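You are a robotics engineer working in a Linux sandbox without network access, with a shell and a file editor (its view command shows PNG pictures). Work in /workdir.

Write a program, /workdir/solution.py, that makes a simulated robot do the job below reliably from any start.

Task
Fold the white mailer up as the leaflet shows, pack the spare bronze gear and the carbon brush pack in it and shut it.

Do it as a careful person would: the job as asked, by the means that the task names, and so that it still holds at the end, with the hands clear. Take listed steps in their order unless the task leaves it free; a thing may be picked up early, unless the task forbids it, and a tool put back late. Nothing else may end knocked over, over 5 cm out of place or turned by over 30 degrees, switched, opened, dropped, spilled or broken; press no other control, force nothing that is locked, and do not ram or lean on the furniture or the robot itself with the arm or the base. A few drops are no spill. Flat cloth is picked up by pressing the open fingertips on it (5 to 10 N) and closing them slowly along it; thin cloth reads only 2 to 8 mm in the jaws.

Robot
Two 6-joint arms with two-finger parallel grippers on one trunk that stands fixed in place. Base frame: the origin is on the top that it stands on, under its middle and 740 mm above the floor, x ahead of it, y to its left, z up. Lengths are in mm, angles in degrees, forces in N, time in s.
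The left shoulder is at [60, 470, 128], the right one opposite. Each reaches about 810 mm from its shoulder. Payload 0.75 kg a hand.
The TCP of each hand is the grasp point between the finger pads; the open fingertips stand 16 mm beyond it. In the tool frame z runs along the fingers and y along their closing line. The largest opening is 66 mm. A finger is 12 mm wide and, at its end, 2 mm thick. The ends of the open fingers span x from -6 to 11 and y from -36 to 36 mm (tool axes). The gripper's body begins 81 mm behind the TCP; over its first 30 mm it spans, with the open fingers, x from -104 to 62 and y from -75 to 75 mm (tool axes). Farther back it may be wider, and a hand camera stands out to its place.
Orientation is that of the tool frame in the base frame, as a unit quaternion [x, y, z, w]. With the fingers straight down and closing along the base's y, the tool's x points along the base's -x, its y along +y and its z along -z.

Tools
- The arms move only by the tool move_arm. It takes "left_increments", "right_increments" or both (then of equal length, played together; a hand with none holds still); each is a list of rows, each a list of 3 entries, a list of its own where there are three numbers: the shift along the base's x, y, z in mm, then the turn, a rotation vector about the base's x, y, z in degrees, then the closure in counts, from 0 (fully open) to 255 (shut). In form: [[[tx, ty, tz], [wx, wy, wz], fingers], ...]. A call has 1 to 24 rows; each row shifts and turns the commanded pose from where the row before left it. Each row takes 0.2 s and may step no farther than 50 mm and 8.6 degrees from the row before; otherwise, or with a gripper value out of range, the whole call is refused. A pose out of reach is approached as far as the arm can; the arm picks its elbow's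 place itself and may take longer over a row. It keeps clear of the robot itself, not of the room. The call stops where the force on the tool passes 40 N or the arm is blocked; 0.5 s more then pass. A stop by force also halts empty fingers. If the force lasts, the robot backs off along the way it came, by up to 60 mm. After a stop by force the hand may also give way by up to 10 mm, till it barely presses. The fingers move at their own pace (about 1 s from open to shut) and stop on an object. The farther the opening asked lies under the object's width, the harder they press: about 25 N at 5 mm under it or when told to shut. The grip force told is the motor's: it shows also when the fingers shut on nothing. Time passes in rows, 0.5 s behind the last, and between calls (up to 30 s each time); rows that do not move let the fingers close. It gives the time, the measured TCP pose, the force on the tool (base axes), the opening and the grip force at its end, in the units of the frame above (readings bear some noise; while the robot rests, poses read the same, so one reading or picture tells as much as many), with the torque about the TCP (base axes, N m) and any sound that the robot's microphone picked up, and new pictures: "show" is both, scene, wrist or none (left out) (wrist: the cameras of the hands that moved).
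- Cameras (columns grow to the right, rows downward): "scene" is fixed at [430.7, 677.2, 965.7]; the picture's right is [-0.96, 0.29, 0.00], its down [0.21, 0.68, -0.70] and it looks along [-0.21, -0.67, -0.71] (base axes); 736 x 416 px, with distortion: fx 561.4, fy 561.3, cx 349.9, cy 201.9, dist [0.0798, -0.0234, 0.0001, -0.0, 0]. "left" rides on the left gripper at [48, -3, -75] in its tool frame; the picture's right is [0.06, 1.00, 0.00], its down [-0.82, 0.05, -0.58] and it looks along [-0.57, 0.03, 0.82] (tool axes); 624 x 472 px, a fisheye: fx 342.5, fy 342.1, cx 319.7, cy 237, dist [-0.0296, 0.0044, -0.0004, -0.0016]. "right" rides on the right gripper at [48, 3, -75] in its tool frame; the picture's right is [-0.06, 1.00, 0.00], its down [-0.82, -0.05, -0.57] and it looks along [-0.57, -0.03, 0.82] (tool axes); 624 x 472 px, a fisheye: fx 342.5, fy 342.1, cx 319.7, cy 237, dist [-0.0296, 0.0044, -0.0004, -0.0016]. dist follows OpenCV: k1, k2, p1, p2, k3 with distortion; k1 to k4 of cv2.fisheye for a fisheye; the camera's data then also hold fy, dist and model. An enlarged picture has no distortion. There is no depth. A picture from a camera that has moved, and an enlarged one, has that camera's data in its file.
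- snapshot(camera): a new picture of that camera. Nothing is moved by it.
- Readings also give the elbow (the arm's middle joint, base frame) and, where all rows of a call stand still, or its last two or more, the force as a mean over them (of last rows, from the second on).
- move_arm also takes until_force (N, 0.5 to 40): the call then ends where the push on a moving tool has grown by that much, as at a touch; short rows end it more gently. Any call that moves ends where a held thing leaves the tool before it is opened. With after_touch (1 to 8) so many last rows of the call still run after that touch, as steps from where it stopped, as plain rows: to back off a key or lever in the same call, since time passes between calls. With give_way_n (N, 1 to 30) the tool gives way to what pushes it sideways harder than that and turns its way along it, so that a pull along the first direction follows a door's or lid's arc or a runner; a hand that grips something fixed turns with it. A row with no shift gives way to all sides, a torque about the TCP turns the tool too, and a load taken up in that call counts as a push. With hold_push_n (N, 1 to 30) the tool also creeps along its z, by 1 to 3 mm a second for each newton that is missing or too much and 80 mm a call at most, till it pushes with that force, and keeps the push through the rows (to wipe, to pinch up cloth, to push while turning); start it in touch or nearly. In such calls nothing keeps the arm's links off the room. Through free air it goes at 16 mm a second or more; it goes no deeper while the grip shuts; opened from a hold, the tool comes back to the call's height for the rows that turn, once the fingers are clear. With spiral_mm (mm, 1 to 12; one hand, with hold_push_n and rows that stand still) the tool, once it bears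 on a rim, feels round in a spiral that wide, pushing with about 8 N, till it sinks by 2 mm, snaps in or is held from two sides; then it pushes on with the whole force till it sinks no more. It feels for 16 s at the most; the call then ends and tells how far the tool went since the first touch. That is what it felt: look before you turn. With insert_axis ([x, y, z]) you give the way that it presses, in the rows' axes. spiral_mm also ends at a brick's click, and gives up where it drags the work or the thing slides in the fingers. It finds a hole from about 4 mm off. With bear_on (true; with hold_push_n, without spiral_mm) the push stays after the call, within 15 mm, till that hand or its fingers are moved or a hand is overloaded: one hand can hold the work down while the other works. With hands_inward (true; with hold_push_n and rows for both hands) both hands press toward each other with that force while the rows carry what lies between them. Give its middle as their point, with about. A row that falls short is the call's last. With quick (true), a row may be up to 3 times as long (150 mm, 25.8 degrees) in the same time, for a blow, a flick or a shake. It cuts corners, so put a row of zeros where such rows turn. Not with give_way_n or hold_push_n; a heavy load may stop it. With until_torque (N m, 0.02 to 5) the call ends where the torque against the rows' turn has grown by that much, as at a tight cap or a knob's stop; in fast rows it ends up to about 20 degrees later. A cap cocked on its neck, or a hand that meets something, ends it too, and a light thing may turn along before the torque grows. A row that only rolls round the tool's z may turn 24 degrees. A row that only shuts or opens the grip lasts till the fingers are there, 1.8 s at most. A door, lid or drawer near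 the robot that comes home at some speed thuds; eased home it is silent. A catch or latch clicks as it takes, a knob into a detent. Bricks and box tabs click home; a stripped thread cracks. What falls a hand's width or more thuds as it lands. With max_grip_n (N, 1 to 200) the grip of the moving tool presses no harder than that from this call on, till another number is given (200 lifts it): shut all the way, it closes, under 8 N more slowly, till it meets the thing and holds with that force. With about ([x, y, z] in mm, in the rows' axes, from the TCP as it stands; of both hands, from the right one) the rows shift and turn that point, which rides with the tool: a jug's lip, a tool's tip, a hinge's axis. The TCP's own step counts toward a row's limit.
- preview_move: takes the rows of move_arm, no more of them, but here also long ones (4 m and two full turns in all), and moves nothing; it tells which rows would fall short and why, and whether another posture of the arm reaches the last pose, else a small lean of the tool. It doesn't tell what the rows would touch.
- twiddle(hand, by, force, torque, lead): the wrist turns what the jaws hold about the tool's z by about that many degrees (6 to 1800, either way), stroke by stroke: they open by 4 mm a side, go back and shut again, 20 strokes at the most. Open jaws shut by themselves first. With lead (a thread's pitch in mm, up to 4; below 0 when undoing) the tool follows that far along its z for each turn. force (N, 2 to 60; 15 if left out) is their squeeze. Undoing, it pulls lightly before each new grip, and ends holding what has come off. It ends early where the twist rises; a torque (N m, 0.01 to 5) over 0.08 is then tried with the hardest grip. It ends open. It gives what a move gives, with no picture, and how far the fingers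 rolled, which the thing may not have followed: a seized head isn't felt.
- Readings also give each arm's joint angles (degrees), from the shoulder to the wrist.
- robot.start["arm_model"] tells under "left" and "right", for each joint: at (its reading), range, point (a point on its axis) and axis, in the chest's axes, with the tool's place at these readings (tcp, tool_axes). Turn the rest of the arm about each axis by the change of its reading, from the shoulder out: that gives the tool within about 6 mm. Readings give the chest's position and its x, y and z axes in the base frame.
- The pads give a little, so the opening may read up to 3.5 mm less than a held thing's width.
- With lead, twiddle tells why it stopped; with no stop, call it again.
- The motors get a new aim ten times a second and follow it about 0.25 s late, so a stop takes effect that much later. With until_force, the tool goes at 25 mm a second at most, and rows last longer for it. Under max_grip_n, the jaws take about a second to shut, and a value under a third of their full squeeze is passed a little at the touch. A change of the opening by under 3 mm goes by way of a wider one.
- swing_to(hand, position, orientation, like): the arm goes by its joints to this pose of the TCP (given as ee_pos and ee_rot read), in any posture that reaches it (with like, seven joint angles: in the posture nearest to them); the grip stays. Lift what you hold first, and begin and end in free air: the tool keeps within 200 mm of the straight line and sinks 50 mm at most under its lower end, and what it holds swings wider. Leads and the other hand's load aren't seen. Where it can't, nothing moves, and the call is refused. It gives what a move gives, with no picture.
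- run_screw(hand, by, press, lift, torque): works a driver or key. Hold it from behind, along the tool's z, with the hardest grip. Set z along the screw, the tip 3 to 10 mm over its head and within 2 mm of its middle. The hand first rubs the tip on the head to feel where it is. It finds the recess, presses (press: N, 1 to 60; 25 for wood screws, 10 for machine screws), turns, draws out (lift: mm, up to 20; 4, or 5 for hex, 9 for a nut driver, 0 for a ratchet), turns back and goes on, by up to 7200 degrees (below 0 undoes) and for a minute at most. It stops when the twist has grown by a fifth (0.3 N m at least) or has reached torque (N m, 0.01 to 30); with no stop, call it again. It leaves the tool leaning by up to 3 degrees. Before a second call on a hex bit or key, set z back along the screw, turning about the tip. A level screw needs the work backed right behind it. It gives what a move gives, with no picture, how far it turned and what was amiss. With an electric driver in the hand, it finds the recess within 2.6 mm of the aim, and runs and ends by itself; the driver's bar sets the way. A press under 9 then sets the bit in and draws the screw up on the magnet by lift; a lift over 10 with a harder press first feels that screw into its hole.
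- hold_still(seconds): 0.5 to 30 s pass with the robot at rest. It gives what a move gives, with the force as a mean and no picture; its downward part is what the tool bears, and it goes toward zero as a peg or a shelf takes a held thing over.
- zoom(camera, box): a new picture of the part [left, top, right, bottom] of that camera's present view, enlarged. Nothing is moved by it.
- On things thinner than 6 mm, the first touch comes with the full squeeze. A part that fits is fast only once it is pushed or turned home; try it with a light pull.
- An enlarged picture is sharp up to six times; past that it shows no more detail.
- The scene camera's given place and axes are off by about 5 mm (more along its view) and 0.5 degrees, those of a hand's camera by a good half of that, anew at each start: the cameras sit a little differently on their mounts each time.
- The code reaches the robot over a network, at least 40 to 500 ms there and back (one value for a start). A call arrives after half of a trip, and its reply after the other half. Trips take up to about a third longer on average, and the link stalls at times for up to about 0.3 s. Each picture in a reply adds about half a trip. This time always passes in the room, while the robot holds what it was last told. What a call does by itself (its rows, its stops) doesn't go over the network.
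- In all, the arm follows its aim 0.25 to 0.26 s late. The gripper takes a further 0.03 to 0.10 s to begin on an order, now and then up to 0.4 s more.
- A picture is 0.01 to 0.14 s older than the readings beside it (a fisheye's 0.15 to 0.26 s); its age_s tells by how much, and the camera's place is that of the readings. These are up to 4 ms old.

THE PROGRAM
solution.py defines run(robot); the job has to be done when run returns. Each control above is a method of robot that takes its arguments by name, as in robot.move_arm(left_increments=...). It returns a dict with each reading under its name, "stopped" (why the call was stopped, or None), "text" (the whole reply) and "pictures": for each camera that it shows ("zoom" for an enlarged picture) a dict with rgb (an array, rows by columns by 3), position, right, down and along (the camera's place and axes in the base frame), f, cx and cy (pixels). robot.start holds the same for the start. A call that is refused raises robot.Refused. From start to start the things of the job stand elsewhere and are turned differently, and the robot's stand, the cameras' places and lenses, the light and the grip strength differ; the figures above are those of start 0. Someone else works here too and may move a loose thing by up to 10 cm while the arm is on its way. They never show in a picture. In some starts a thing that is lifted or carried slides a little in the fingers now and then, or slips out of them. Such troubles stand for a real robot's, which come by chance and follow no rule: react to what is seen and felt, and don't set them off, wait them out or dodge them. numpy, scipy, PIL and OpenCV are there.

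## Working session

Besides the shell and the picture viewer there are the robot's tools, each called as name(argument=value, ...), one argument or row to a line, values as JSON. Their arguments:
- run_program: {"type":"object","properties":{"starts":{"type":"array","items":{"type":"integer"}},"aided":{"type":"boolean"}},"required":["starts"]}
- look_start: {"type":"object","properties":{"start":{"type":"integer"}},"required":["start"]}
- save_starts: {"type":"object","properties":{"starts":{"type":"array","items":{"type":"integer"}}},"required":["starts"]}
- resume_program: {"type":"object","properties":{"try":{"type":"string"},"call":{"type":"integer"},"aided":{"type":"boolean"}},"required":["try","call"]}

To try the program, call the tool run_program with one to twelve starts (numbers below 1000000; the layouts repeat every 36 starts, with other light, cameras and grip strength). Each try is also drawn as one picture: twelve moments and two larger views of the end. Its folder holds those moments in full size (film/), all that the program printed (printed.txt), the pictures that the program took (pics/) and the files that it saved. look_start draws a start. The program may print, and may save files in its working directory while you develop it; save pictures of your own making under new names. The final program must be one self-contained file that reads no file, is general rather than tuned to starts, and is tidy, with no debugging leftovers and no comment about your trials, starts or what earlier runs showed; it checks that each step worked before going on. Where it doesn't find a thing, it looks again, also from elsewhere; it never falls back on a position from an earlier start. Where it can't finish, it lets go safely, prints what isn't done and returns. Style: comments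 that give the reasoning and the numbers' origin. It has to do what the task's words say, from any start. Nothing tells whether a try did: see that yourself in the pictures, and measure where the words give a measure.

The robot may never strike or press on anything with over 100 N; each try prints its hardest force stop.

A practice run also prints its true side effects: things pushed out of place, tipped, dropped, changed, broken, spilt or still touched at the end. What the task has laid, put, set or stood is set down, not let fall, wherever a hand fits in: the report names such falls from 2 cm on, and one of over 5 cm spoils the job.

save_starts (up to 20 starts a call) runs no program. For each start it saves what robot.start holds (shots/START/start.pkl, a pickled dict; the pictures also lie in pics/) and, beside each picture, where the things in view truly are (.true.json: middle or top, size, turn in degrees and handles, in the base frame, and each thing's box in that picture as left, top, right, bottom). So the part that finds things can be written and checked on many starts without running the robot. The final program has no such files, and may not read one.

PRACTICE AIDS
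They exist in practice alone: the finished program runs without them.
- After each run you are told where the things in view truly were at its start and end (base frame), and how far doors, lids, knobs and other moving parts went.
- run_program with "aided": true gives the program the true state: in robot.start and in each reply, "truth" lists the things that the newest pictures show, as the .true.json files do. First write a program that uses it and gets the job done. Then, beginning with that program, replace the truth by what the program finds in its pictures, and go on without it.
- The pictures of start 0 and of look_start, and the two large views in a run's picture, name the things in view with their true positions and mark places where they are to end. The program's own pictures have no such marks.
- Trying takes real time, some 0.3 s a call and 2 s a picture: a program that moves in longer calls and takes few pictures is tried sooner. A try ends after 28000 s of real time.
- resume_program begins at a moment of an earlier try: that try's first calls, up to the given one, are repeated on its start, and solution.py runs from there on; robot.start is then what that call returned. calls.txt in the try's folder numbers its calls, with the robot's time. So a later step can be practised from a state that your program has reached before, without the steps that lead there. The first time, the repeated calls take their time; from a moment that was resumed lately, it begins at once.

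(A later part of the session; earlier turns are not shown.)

```bash
cd /workdir; wc -l src/*; cat src/50_rig.py src/60_moves.py
```

```text
   87 src/10_geometry.py
   88 src/20_mailer.py
  140 src/30_arm.py
  268 src/40_tracker.py
   95 src/45_finding.py
  154 src/50_rig.py
  158 src/60_moves.py
   68 src/62_looking.py
  170 src/65_items.py
  192 src/70_walls.py
   98 src/75_hems.py
  118 src/80_lid.py
   77 src/90_job.py
 1713 total


# ---------------------------------------------------------------- moving
OPEN, SHUT = 0, 255


class Trouble(Exception):
    """A step can't be done or didn't work."""


class Aim:
    """A point of a hand's path: fingertips' middle, tool axes, closure (None: as before), push (N)."""

    def __init__(self, tip, R, grip=None, force=(0, 0, 0)):
        self.tip, self.R, self.grip, self.force = np.array(tip, float), R, grip, np.array(force, float)

    def moved(self, M, origin):
        return Aim(origin + M @ self.tip, M @ self.R, self.grip, M @ self.force)

    def toward(self, other, t):
        return Aim(self.tip + t * (other.tip - self.tip), exp_rot(t * log_rot(other.R @ self.R.T)) @ self.R,
                   other.grip, self.force + t * (other.force - self.force))


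class Rig:
    """Moves the hands along paths given in the mailer's frame, and takes pictures into the tracker."""
    carrying = settled = False
    clicks = 0

    def __init__(self, robot):
        self.robot, self.reply = robot, robot.start
        self.arms = {hand: Arm(robot.start, hand) for hand in HANDS}
        self.tracker = Tracker(self.arms)
        self.places = {}                    # where the loose parts were last seen: name -> x, y, yaw
        self.goal = {hand: Aim(*arm.pose(), OPEN) for hand, arm in self.arms.items()}     # base frame

    def call(self, tool, **arguments):
        self.reply = getattr(self.robot, tool)(**arguments)
        self.settled = tool not in ('move_arm', 'swing_to')
        self.clicks += sum('click' in line for line in self.reply['text'].split('\n') if line.startswith('heard'))
        if 'left_ee_pos' in self.reply:
            for arm in self.arms.values():
                arm.read(self.reply)
        debug_call(self, tool)  # DEV
        return self.reply

    def local(self, hand):
        """Where a hand truly is, in the mailer's frame."""
        (M, origin), (tip, R) = self.tracker.frame(), self.arms[hand].pose()
        return M.T @ (tip - origin), M.T @ R

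    def move(self, step=30.0, touch=(), frame=None, options=None, **paths):
        """left, right: an Aim or a list of them, passed together. step is the longest shift of a row.

        touch names the hands that may end up pressing on something without having been told to push.
        """
        M, origin = frame or self.tracker.frame()
        paths = {hand: path if isinstance(path, list) else [path] for hand, path in paths.items()}
        plan, at = {hand: [] for hand in paths}, {hand: self.goal[hand] for hand in paths}
        count = max(map(len, paths.values()))
        for i in range(count):
            ends, rows = {}, 1.0
            for hand, path in paths.items():
                end = ends[hand] = path[min(i, len(path) - 1)].moved(M, origin)
                end.grip = at[hand].grip if end.grip is None else end.grip
                rows = max(rows, np.linalg.norm(end.tip - at[hand].tip) / step,
                           np.linalg.norm(end.force - at[hand].force) / 4,
                           np.degrees(np.linalg.norm(log_rot(end.R @ at[hand].R.T))) / min(7.0, 0.7 * step))
            rows = int(np.ceil(rows - 1e-6))
            shares = list(np.arange(1, rows + 1) / rows)
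            if i == count - 1 and step > 12 and rows > 1:
                shares[-1:] = [1 - 0.3 / rows, 1.0]                 # ease out, or the joints overshoot
            for hand in paths:
                plan[hand] += [at[hand].toward(ends[hand], t) for t in shares]
            at = ends
        for hand, steps in plan.items():
            arm = self.arms[hand]
            q = arm.aim
            for i, aim in enumerate(steps):
                q = arm.solve(aim.tip, aim.R, q)
                if q is None:
                    raise Trouble(f'the {hand} hand cannot reach {np.round(aim.tip)}')
                steps[i] = (q + arm.give(q, aim.force), aim.grip)
        return self.play(plan, at, touch, options)

    def swing(self, hand, aim, wrist):
        """Change to the posture with the wrist bent down (+1) or up (-1); rows can't get past the straight wrist."""
        arm, aim = self.arms[hand], aim.moved(*self.tracker.frame())
        q = arm.posture(aim.tip, aim.R, wrist)
        if q is None:
            raise Trouble(f'the {hand} hand cannot reach {np.round(aim.tip)}')
        p, R = arm.forward(q)[:2]
        self.call('swing_to', hand=hand, position=p.tolist(), orientation=Rotation.from_matrix(R).as_quat().tolist(),
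                  like=np.degrees(np.insert(q, 2, 0)).tolist())
        arm.restart(hanging=True)
        self.goal[hand] = Aim(*arm.pose(), arm.grip)
        debug_move(self, [hand])  # DEV

    def play(self, plan, ends, touch=(), options=None):
        """Send joint paths as rows. False if the robot stopped on the way."""
        first, stops, count = 0, 0, len(next(iter(plan.values())))
        while first < count:
            rows = {hand + '_increments': [self.arms[hand].row(*s) for s in steps[first:first + 24]]
                    for hand, steps in plan.items()}
            reply = self.call('move_arm', **rows, **(options or {}))
            why = reply['stopped'] or ''
            if 'held thing' in why and not self.carrying:
                # Card that gives way between the jaws looks like a lost load to the robot: go on from that row.
                first += int(re.search(r'stopped in row (\d+)', reply['text']).group(1))
                for hand in plan:
                    self.arms[hand].restart(hanging=True)
                stops += 1
                first = min(first, count - 1) if stops < 4 else first
            elif why or any('out of reach' in key for key in reply):
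                for hand, arm in self.arms.items():     # a stop sets the commands to where the hands are
                    if hand in plan or 'force' in why:
                        arm.restart(hanging='force' not in why)
                        self.goal[hand] = Aim(*arm.pose(), arm.grip)
                debug_move(self, plan)  # DEV
                return False
            else:
                first += 24
        for hand in plan:
            self.goal[hand] = ends[hand]
            if hand not in touch and not ends[hand].force.any():
                self.arms[hand].trim(0.6)
        debug_move(self, plan)  # DEV
        return True

    def grip(self, hand, closure, newton=200, rows=1):
        """Move the jaws alone; returns the opening."""
        self.arms[hand].grip = self.goal[hand].grip = closure
        self.call('move_arm', max_grip_n=newton, **{hand + '_increments': [[[0] * 3, [0] * 3, closure]] * rows})
        debug_move(self, [hand])  # DEV
        return self.arms[hand].width

    def ease(self, hand):
        """Stop pressing without moving: the command goes to where the joints stand."""
        arm = self.arms[hand]
        arm.aim, arm.side = arm.q.copy(), np.zeros(6)
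        self.goal[hand] = Aim(*arm.pose(), arm.grip)
        self.call('move_arm', **{hand + '_increments': [arm.row(arm.q, arm.grip)]})
        debug_move(self, [hand])  # DEV

    def picture(self, source):
        if not self.settled:
            self.call('hold_still', seconds=0.7)        # right after a move, pictures lag behind the readings
        cam = Camera(self.call('snapshot', camera=source)['pictures'][source])
        if source != 'scene':
            cam.q = self.arms[source].q.copy()
        return cam

    def look(self, *sources, share=0.6):
        return [self.tracker.update(self.picture(source), source, share) for source in sources]


# ---------------------------------------------------------------- ways to handle card
def flat(point, z=0.0):
    return np.array([point[0], point[1], z], float)


SIDE = {'left': 1, 'right': -1}             # the end of the mailer (sign of u) that each hand works at
SIGN = {'left': '+', 'right': '-'}
OTHER = {'left': 'right', 'right': 'left'}
BASE = np.eye(3), np.zeros(3)


def compass(degrees):
    return np.array([cosd(degrees), sind(degrees), 0.0])


def pointing(back, camera):
    """Tool axes with the wrist in the direction back from the fingertips, and the hand's camera on that side."""
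    return tool_axes(-unit(back), np.cross(-unit(back), camera))


def leaning(hand, lean, toward, camera):
    """Tool axes by compass directions: 0 is outward at the hand's own end of the mailer, 90 is toward the lid."""
    mirror = np.array([SIDE[hand], 1, 1])
    return pointing(mirror * (sind(lean) * compass(toward) + cosd(lean) * EZ), mirror * compass(camera))


def closure(opening):
    return 255 * (1 - opening / 66)


def on_panel(name, point, **angles):
    """Where a point of the flat blank lies at these crease angles."""
    R, t = panel_poses(angles)[name]
    return R @ np.asarray(point, float) + t


def finger_offset(R, opening=66.0):
    """From the fingertips' middle to the lowest point of the lower fingertip's pad."""
    return -opening / 2 * np.sign(R[2, 1]) * R[:, 1] - 5.5 * np.clip(R[2, 0] / .15, -1, 1) * R[:, 0]


def lower_finger(point, R, force=(0, 0, 0)):
    """The aim that puts the lower of the open fingertips at a point."""
    return Aim(np.asarray(point, float) - finger_offset(R), R, OPEN, force)


def pressing(point, R, newton, grip=SHUT):
    """The aims that bring the fingertips down on card that lies on the table: over it, near it, pressing."""
    low = CARD + 5 * abs(R[2, 0])           # a tilted fingertip meets the card with its corner
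    return [Aim(flat(point, low + up), R, grip, -force * EZ) for up, force in ((15, 0), (2, 0), (0, newton))]


def hold_down(rig, hand, point, R, newton=10.0, grip=SHUT):
    over, *down = pressing(point, R, newton, grip)
    rig.move(**{hand: over})
    rig.move(step=5, **{hand: down})


def lift(rig, height, *hands):
    """Take the load off these hands, then raise their fingertips straight up to this height."""
    goals = {hand: rig.goal[hand] for hand in hands}
    rig.move(frame=BASE, **{hand: [Aim(g.tip + EZ, g.R), Aim(flat(g.tip, max(height, g.tip[2] + 2)), g.R)]
                            for hand, g in goals.items()})


def bending(angle):
    """The springy part of a first bend (degrees); the rest of it stays in the crease."""
    return min(angle, 6.3 + 0.45 * angle)


class Flap:
    """A flap that lies on the table, and the fingertip's places about its crease."""

    def __init__(self, name, edge, inward, radius, stiffness, behind=()):
        self.name, self.edge, self.inward, self.behind = name, flat(edge), flat(inward), behind
        self.radius, self.stiffness = radius, stiffness         # mm from the crease; N mm per degree
        self.crease = self.edge + radius * self.inward

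    def gap(self, rig, hand):
        """Look how high the edge stands. The creases behind the flap's own may have taken some of the bend."""
        for _ in range(2):
            rig.tracker.expect(12, **{self.name: 16})
            for name in self.behind:
                rig.tracker.expect(5, **{name: 6})
            rig.tracker.may_have_slid(1.5, .5)
            if rig.look(hand)[0]:
                return on_panel(self.name, self.edge, **rig.tracker.angles())[2]
        return 0.0

    def point(self, angle, past):
        """A point at this angle about the crease, so many mm past the flap's edge."""
        return self.crease + (self.radius - past) * (sind(angle) * EZ - cosd(angle) * self.inward)

    def path(self, R, *places):
        return [lower_finger(self.point(angle, past), R) for angle, past in places]

    def sweep(self, R, *places, strut=0.0):
        """The same with the push that the crease asks for, and one of strut newtons toward the crease."""
        return [lower_finger(self.point(a, past), R, self.stiffness * bending(a) / (self.radius - past)
                             * (cosd(a) * EZ + sind(a) * self.inward)
                             + strut * (cosd(a) * self.inward - sind(a) * EZ)) for a, past in places]


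def lag(rig, hand):
    """How far a hand stays behind its goal, in the mailer's frame."""
    return rig.tracker.frame()[0].T @ (rig.goal[hand].tip - rig.arms[hand].pose()[0])


def catch_edge(rig, hand, flap, R, out):
    """Bring the outer of the open fingers to bear on a flat flap's cut edge, and lift that edge a little.

    The fingertip is set on the table and strained toward the edge. As the load comes off, it slides up to the edge.
    """
    rig.move(**{hand: lower_finger(flap.point(0, -out) + 8 * EZ, R)})
    arm, inward = rig.arms[hand], rig.tracker.frame()[0] @ flap.inward
    strain = 2.2 * (arm.pose(arm.q + arm.give(arm.q, inward))[0] - arm.pose()[0]) @ inward     # mm for 2.2 N
    log('   strain', strain)  # DEV
    flap.crease[2] = 0
    rig.move(step=4, touch=[hand], **{hand: [lower_finger(flap.point(0, -out) + z * EZ, R) for z in (3, 1, -1.5)]})
    flap.crease[2] = np.clip((rig.local(hand)[0] + finger_offset(R))[2], -1, 2.5)
    rig.move(step=8, touch=[hand], **{hand: [lower_finger(flap.point(0, past) - EZ, R) for past in (-out, 0, 4)]})
    rig.move(step=8, touch=[hand], **{hand: [lower_finger(flap.point(0, max(4, strain)) + z * EZ, R)
                                             for z in (-.6, -.3, 0, .5, 1.5, 4, 7)]})
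    return lag(rig, hand) @ flap.inward > 0.5 * max(4, strain)


def get_under(rig, hand, flap, steep, shallow):
    """Get the outer of the open fingers under a flat flap; it ends there, with the flap at about 30 degrees.

    The fingertip, set on the table, bears on the cut edge, and friction takes the edge up with it. The crease
    keeps some of that bend, so the next pass finds a gap, and the edge lies on the finger's pad.
    """
    beside = lower_finger(flap.point(0, -8) + 14 * EZ, steep)
    rig.move(**{hand: beside})
    rig.tracker.may_have_slid(1.5, .5)
    rig.look(hand)
    for out in (3, 4, 2, 5, 3, 4):
        if catch_edge(rig, hand, flap, steep, out):
            arc = flap.sweep(steep, (7, 0), strut=4) + flap.sweep(steep, *[(a, 0) for a in range(12, 62, 7)], strut=7)
            end = 85 if flap.behind else 61         # shared among three creases, a small bend springs back entirely
            arc += flap.sweep(steep, *[(a, 0) for a in range(69, end + 1, 8)], strut=4)
            rig.move(step=8, touch=[hand], **{hand: arc})
            rig.move(step=16, **{hand: flap.path(steep, *[(a, -14) for a in range(end - 15, 15, -25)]) + [beside]})
        else:
            rig.move(**{hand: beside})
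        if flap.gap(rig, hand) > 8:
            break
    else:
        raise Trouble('a flap could not be lifted off the table')
    rig.move(step=14, **{hand: flap.path(shallow, (5, -9))})
    rig.move(step=7, touch=[hand], **{hand: flap.path(shallow, (4, 0), (5, 7)) + flap.sweep(shallow, (14, 8), (24, 8), (32, 8))})


def by_finger(point, R, opening, toward):
    """The aim that puts one fingertip at a point: the one that lies toward that direction."""
    return Aim(point - opening / 2 * R[:, 1] * np.sign(R[:, 1] @ toward), R, closure(opening))
```

```bash
cd /workdir; cat src/70_walls.py src/90_job.py; cat dev/full.py
```

```text
# ---------------------------------------------------------------- front and back wall, ears
def look_over(rig, height=110):
    """Both hands look at the mailer from beside its ends."""
    rig.move(frame=squared_up(rig), **{hand: Aim((170 * s, 0, height), leaning(hand, 20, 0, 90), OPEN) for hand, s in SIDE.items()})
    locate(rig, *HANDS)


def look_in(rig):
    """Both hands look at the half-made box from its front corners."""
    rig.move(**{hand: Aim((160 * s, -20, 95), leaning(hand, 25, 0, 45), OPEN) for hand, s in SIDE.items()})
    locate(rig, *HANDS)


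def drag(rig, x, y, slack=4.0):
    """Slide the blank to this place, with its lid toward the robot, under a fingertip at each end."""
    for _ in range(5):
        start = rig.tracker.x[PLACE].copy()
        way = np.array([x, y, np.pi / 2]) - start
        if abs(way[0]) < slack and abs(way[1]) < 10 and abs(way[2]) < np.radians(2):
            return
        M, origin = rig.tracker.frame()
        aims = {}
        for hand, s in SIDE.items():            # on the end flap, or on the front ear where the mast is too near that
            point = (170 * s, 20) if np.linalg.norm(origin + M @ (170 * s, 20, 0)) > 150 else (103 * s, -72)
            aims[hand] = pressing(point, leaning(hand, 15, 0, 90), 7)
        rig.move(**{hand: a[0] for hand, a in aims.items()})
        rig.move(step=5, **{hand: a[1:] for hand, a in aims.items()})
        before = [rig.local(hand)[0] for hand in HANDS]
        paths = {}
        for hand, a in aims.items():
            path = paths[hand] = [a[2].moved(*rig.tracker.frame(start + t * way)) for t in np.linspace(0, 1, 7)]
            for aim, last in zip(path[1:], path):
                aim.force += 0.35 * 7 * unit(aim.tip - last.tip + 1e-6)     # the table's friction
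        rig.move(step=12, frame=BASE, **paths)
        after = [rig.arms[hand].pose()[0] for hand in HANDS]
        yaw = np.arctan2(*(after[0] - after[1])[1::-1]) - np.arctan2(*(before[0] - before[1])[1::-1])
        middle = np.mean(after, 0) - turn(EZ, yaw) @ np.mean(before, 0)
        rig.tracker.put(middle[0], middle[1], yaw, 4, 1.5)
        for hand in HANDS:
            rig.goal[hand].tip[:2] = rig.arms[hand].pose()[0][:2]
        lift(rig, 30, *HANDS)
        look_over(rig)
    raise Trouble('the blank could not be slid into place')


def raise_front_wall(rig):
    """Bend the front wall over as far as it goes; it springs back to nearly upright."""
    steep, shallow = leaning('right', 15, -90, 0), pointing(spin(EX, 33) @ (-sind(12), 0, cosd(12)), -EX)
    holder = leaning('left', 33, 0, -90)
    wall = Flap('front', (-42, -106.2), (0, 1), 57.2, 2.6)
    rig.move(right=lower_finger((-42, -112, 30), steep), left=[Aim((100, 20, 80), leaning('left', 25, 0, 0), SHUT), Aim((15, 33, 30), holder)])
    hold_down(rig, 'left', (15, 33), holder, 15)
    get_under(rig, 'right', wall, steep, shallow)
    rig.move(right=wall.sweep(shallow, (45, 10), *[(a, 12) for a in (60, 75, 90, 110, 130)]), step=14, touch=HANDS)
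    wall.stiffness = 2.0
    rig.move(right=wall.sweep(shallow, (145, 12), (160, 12), (170, 12)), step=8, touch=HANDS)
    rig.move(right=wall.path(shallow, *[(a, 12) for a in (150, 125, 100, 75, 60)], (60, -25)), step=25)
    rig.tracker.expect(5, **{'front': 77, 'front ear+': -18, 'front ear-': -18})
    rig.tracker.may_have_slid(2, 1)
    lift(rig, 90, *HANDS)
    rig.move(left=Aim((150, 0, 100), leaning('left', 25, 0, 0), OPEN))


def raise_back_wall(rig):
    """The back wall has no free edge: lift it by the lid's wing, then press on it from behind."""
    holder = leaning('left', 33, 0, 90)
    steep, shallow = leaning('right', 15, 0, 90), pointing(spin(EX, 18) @ (-sind(33), 0, cosd(33)), EY)
    wing = Flap('wing-', (-120, 162), (1, 0), 48.4, 0.8)
    rig.move(left=Aim((70, 150, 90), holder, SHUT), right=lower_finger((-124, 162, 60), steep))
    hold_down(rig, 'left', (50, 162), holder, 15)
    get_under(rig, 'right', wing, steep, shallow)

    rig.move(step=8, touch=HANDS, right=[by_finger(on_panel('wing-', (u, 162, 0), **{'wing-': a}), shallow, w, -EX)
                                        for u, a, w in ((-110, 40, 55), (-107, 48, 35))] + [at_wing(0, 14)])
    rig.grip('right', SHUT)
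    checkpoint(rig, 'bw')  # DEV
    swing_lid(rig)


def at_wing(back, opening=0.0, out=0.0):
    """The right hand at its wing, leaning outward; the wing's own crease makes up the difference."""
    along = -spin(EX, 0.6 * max(0, back - 100)) @ leaning('right', 42, -25, 0)[:, 2]
    bend = np.degrees(np.arctan2(along @ spin(EX, back) @ EZ, -along[0]))
    R, t = panel_poses({'back': back, 'wing-': bend})['wing-']
    return Aim(R @ (-106, 162, CARD / 2) + t + out * along, tool_axes(-along, R[:, 2]), closure(opening))


def behind_wall(back, u=-60, off=1.0, push=0.0):
    """The right hand's shut fingertips behind the back wall, with the hand kept behind the lid."""
    lean, toward, v = (np.interp(back, (60, 100, 125, 150), values)
                       for values in ((64, 48, 30, 14), (48, 68, 80, 90), (128, 116, 97, 96)))
    R = pointing(-leaning('right', lean, toward, 0)[:, 2], -EX)
    return Aim(on_panel('back', (u, v, -off), back=back), R, SHUT, push * spin(EX, back) @ EZ)


def swing_lid(rig):
    holder = leaning('left', 35, -35, 90)
    lift(rig, 25, 'left')
    rig.move(left=Aim((62, 10, 30), holder))
    hold_down(rig, 'left', (62, 10), holder, 15)
    rig.move(step=18, touch=HANDS, right=[at_wing(a) for a in (*range(10, 91, 10), 75, 60, 50, 43)])
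    rig.ease('right')
    lift(rig, 40, 'left')
    holder = leaning('left', 30, 0, 0)
    rig.move(left=[Aim((140, 0, 50), leaning('left', 33, 0, 80)), Aim((185, 14, 35), holder, closure(50))])
    hold_down(rig, 'left', (185, 14), holder, 16, closure(50))
    rig.move(step=18, touch=HANDS, right=[at_wing(a) for a in range(55, 146, 10)])
    rig.move(step=25, right=[at_wing(a) for a in (130, 115, 100, 85, 70)] + [at_wing(70, 30), at_wing(70, 45, 50)])
    rig.tracker.expect(6, **{'back': 67, 'wing-': 15})
    rig.tracker.expect(4, lid=0)
    rig.tracker.may_have_slid(3, 1.5)
    checkpoint(rig, 'bv')  # DEV
    rig.move(right=[Aim((-190, 70, 130), leaning('right', 15, 0, 90)), Aim((-190, 80, 110), leaning('right', 15, 90, 10), OPEN)])
    rig.look('right')
    rig.move(right=[behind_wall(110, -190, 50), behind_wall(80, -180, 30), behind_wall(60, -160, 10), behind_wall(60, -60, 10)])
    rig.move(step=10, touch=HANDS, right=[behind_wall(a, push=min(1.5, (a - 60) / 30)) for a in range(65, 136, 10)])
    checkpoint(rig, 'bu')  # DEV
    rig.move(step=6, touch=HANDS, right=[behind_wall(a, push=f) for a, f in ((143, 4), (149, 10), (153, 19))])
    rig.move(step=15, right=[behind_wall(a) for a in (148, 135, 120, 105, 90, 75)] + [behind_wall(72, -170, 15)])
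    rig.tracker.expect(5, **{'back': 77, 'back ear+': -11, 'back ear-': -11})
    rig.tracker.may_have_slid(3, 2)
    rig.move(right=[behind_wall(110, -190, 50), Aim((-190, 80, 110), leaning('right', 15, 90, 10))])
    lift(rig, 90, 'left')


def hold_far_end(rig, hand):
    """Hold the blank by its flat end flap, out of the other hand's way; two fingertips keep it from turning."""
    R, at = leaning(hand, 35, 0, 0), (115 * SIDE[hand], -3)
    rig.move(**{hand: Aim(flat(at, 0) - 70 * R[:, 2], R, closure(54))})
    hold_down(rig, hand, at, R, 15, closure(54))


def at_ear(hand, wall, wall_angle, angle, off=4.0, out=35.0, up=9.0, push=False):
    """Shut fingertips low on an ear's outer face: pushed higher up, it would tip its wall instead of folding."""
    s, ear = SIDE[hand], wall + ' ear' + SIGN[hand]
    tilts = ((40, 32), (-25, -5), (90, 90)) if wall == 'front' else ((45, 38), (-10, -45), (10, 60))
    hand_axes = leaning(hand, *(np.interp(angle, (30, 150), values) for values in tilts))
    R, t = panel_poses({wall: wall_angle, ear: angle})[ear]
    point = R @ (s * (80 + out), (49 + up) * (1 if wall == 'back' else -1), -off) + t
    return Aim(point, hand_axes, SHUT, push * R[:, 2] * 1.3 * bending(max(angle, 0)) / out)


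def fold_ear(rig, hand, wall):
    """Sweep an ear nearly against its wall; it springs back to a little short of square."""
    ear = wall + ' ear' + SIGN[hand]
    w, e = (rig.tracker.angles()[name] for name in (wall, ear))
    start = at_ear(hand, wall, w, e, off=34 if wall == 'back' else 22, up=14)
    away = SIDE[hand] * 35 * EX
    rig.move(**{hand: [Aim(start.tip + away + 40 * EZ, start.R, SHUT), Aim(start.tip + away, start.R)]})
    rig.move(step=12, **{hand: start})
    rig.move(step=10, touch=HANDS, **{hand: [at_ear(hand, wall, w + 2, a, push=True) for a in np.linspace(e, 150 if wall == 'back' else 164, 12)]})
    back = [at_ear(hand, wall, w, a) for a in (125, 100, 75, 55)]
    rig.move(step=20, **{hand: back + [Aim(back[-1].tip + away + 30 * EZ, back[-1].R)]})
    rig.tracker.expect(7, **{ear: 85})
    rig.tracker.expect(5, **{wall: w - 7})
    rig.tracker.may_have_slid(2, 1)


def lying(hand, edge, opening, push=0.0, lean=57):
    """Slanting fingers laid across an upright edge at the hand's end, turned so that the hand clears the wing."""
    R = leaning(hand, lean, 0, 0)
    under = cosd(19) * R[:, 0] + sind(19) * R[:, 2]         # the fingers' lower side; they taper by 19 degrees
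    R = spin(under, 20 * SIDE[hand]) @ R
    return Aim(edge + 22 * R[:, 2] - 13 * R[:, 0], R, closure(min(66, opening)), -push * EZ)


def on_ears(hand, front, back, above=0.0, push=0.0):
    """One finger on the sloping top edge of each folded ear, with the walls at these angles."""
    a, b = (on_panel(wall + ' ear' + SIGN[hand], (114 * SIDE[hand], v, CARD / 2),
                     **{wall: angle, wall + ' ear' + SIGN[hand]: 88})
            for wall, angle, v in (('front', front, -94.2), ('back', back, 94.2)))
    return lying(hand, (a + b) / 2 + above * EZ, cosd(20) * (b[1] - a[1]) - 12, push)


def brace_walls(rig, hand):
    """Pressed down and drawn together, the ears pull both walls upright, and their tips hold the blank down."""
    walls = np.array([rig.tracker.angles()[name] for name in ('front', 'back')])
    over = on_ears(hand, *walls, 15)
    rig.move(**{hand: [Aim(over.tip - 45 * over.R[:, 2] - 5 * EZ, over.R, over.grip), over]})
    rig.move(step=4, touch=HANDS, **{hand: [on_ears(hand, *walls, 0, 3)]
                                     + [on_ears(hand, *(walls + t * (92 - walls)), 0, 6) for t in np.linspace(0, 1, 6)]
                                     + [on_ears(hand, 92, 92, 0, 15)]})
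    rig.tracker.expect(3, front=90, back=90)
    rig.tracker.may_have_slid(2, 1)


def withdraw(rig, hand):
    """Lift slanting fingers off what they lie on, and draw them back."""
    lift(rig, rig.goal[hand].tip[2] + 25, hand)
    rig.move(**{hand: Aim((150 * SIDE[hand], -20, 95), leaning(hand, 25, 0, 45), OPEN)})


# ---------------------------------------------------------------- the job
# The blank is worked on at three places (x, y, yaw) midway between the arms: where its front edge is surely on the
# table; where the lid can rise past the mast's foot (50 mm round the origin); where both arms reach all of the box.
FRONT_PLACE, BACK_PLACE, BOX_PLACE = (188, 5, np.pi / 2), (303, 5, np.pi / 2), (215, 5, np.pi / 2)


def get_ready(rig):
    find_blank(rig)
    if abs(rig.tracker.x[2] - np.pi / 2) > 1.2:
        raise Trouble('the blank lies the wrong way round')
    calibrate(rig)
    checkpoint(rig, 'cal')  # DEV
    clear_away(rig, [FRONT_PLACE, BACK_PLACE])
    look_over(rig)


def raise_walls(rig):
    drag(rig, *FRONT_PLACE[:2])
    checkpoint(rig, 'F')  # DEV
    raise_front_wall(rig)
    look_over(rig)
    checkpoint(rig, 'front')  # DEV
    drag(rig, *BACK_PLACE[:2])
    checkpoint(rig, 'B')  # DEV
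    raise_back_wall(rig)
    look_over(rig)
    checkpoint(rig, 'back')  # DEV
    drag(rig, *BOX_PLACE[:2])


def fold_ears(rig):
    for hand in ('right', 'left'):
        other = OTHER[hand]
        hold_far_end(rig, other)
        for wall in ('back', 'front'):
            fold_ear(rig, hand, wall)
        lift(rig, 40, other)
        look_in(rig)
        checkpoint(rig, 'ears_' + hand)  # DEV


def roll_side_walls(rig):
    rig.move(right=lower_finger((-207, -20, 50), leaning('right', 15, 0, 90)))
    for hand in ('right', 'left'):
        other, hem = OTHER[hand], Hem(rig, hand)
        if hand == 'right':
            brace_walls(rig, other)
        else:
            Hem(rig, other).hold()
        hem.grasp()
        hem.break_top()
        hem.roll()
        hem.latch()
        withdraw(rig, other)
        look_in(rig)
        checkpoint(rig, 'hem_' + hand)  # DEV


def pack_parts(rig):
    rig.move(left=Aim((215, -20, 95), leaning('left', 25, 0, 45)), right=Aim((-235, -25, 100), gripping(EX)))
    for part in PARTS:
        pack(rig, part)
    rig.tracker.may_have_slid(3, 1.5)
    look_in(rig)


def shut_box(rig):
    fold_wings(rig)
    rig.look(*HANDS)
    checkpoint(rig, 'wings')  # DEV
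    shut_lid(rig)


STEPS = (('finding the things', get_ready), ('raising the front and back wall', raise_walls), ('folding the ears in', fold_ears),
         ('rolling the side walls over', roll_side_walls), ('packing', pack_parts), ('shutting the lid', shut_box))
@guarded
def run(robot):
    rig = Rig(robot)
    for name, step in STEPS:
        log('##', name); step(rig); checkpoint(rig, step.__name__)
    see(rig, 'zoom', w=110)
```

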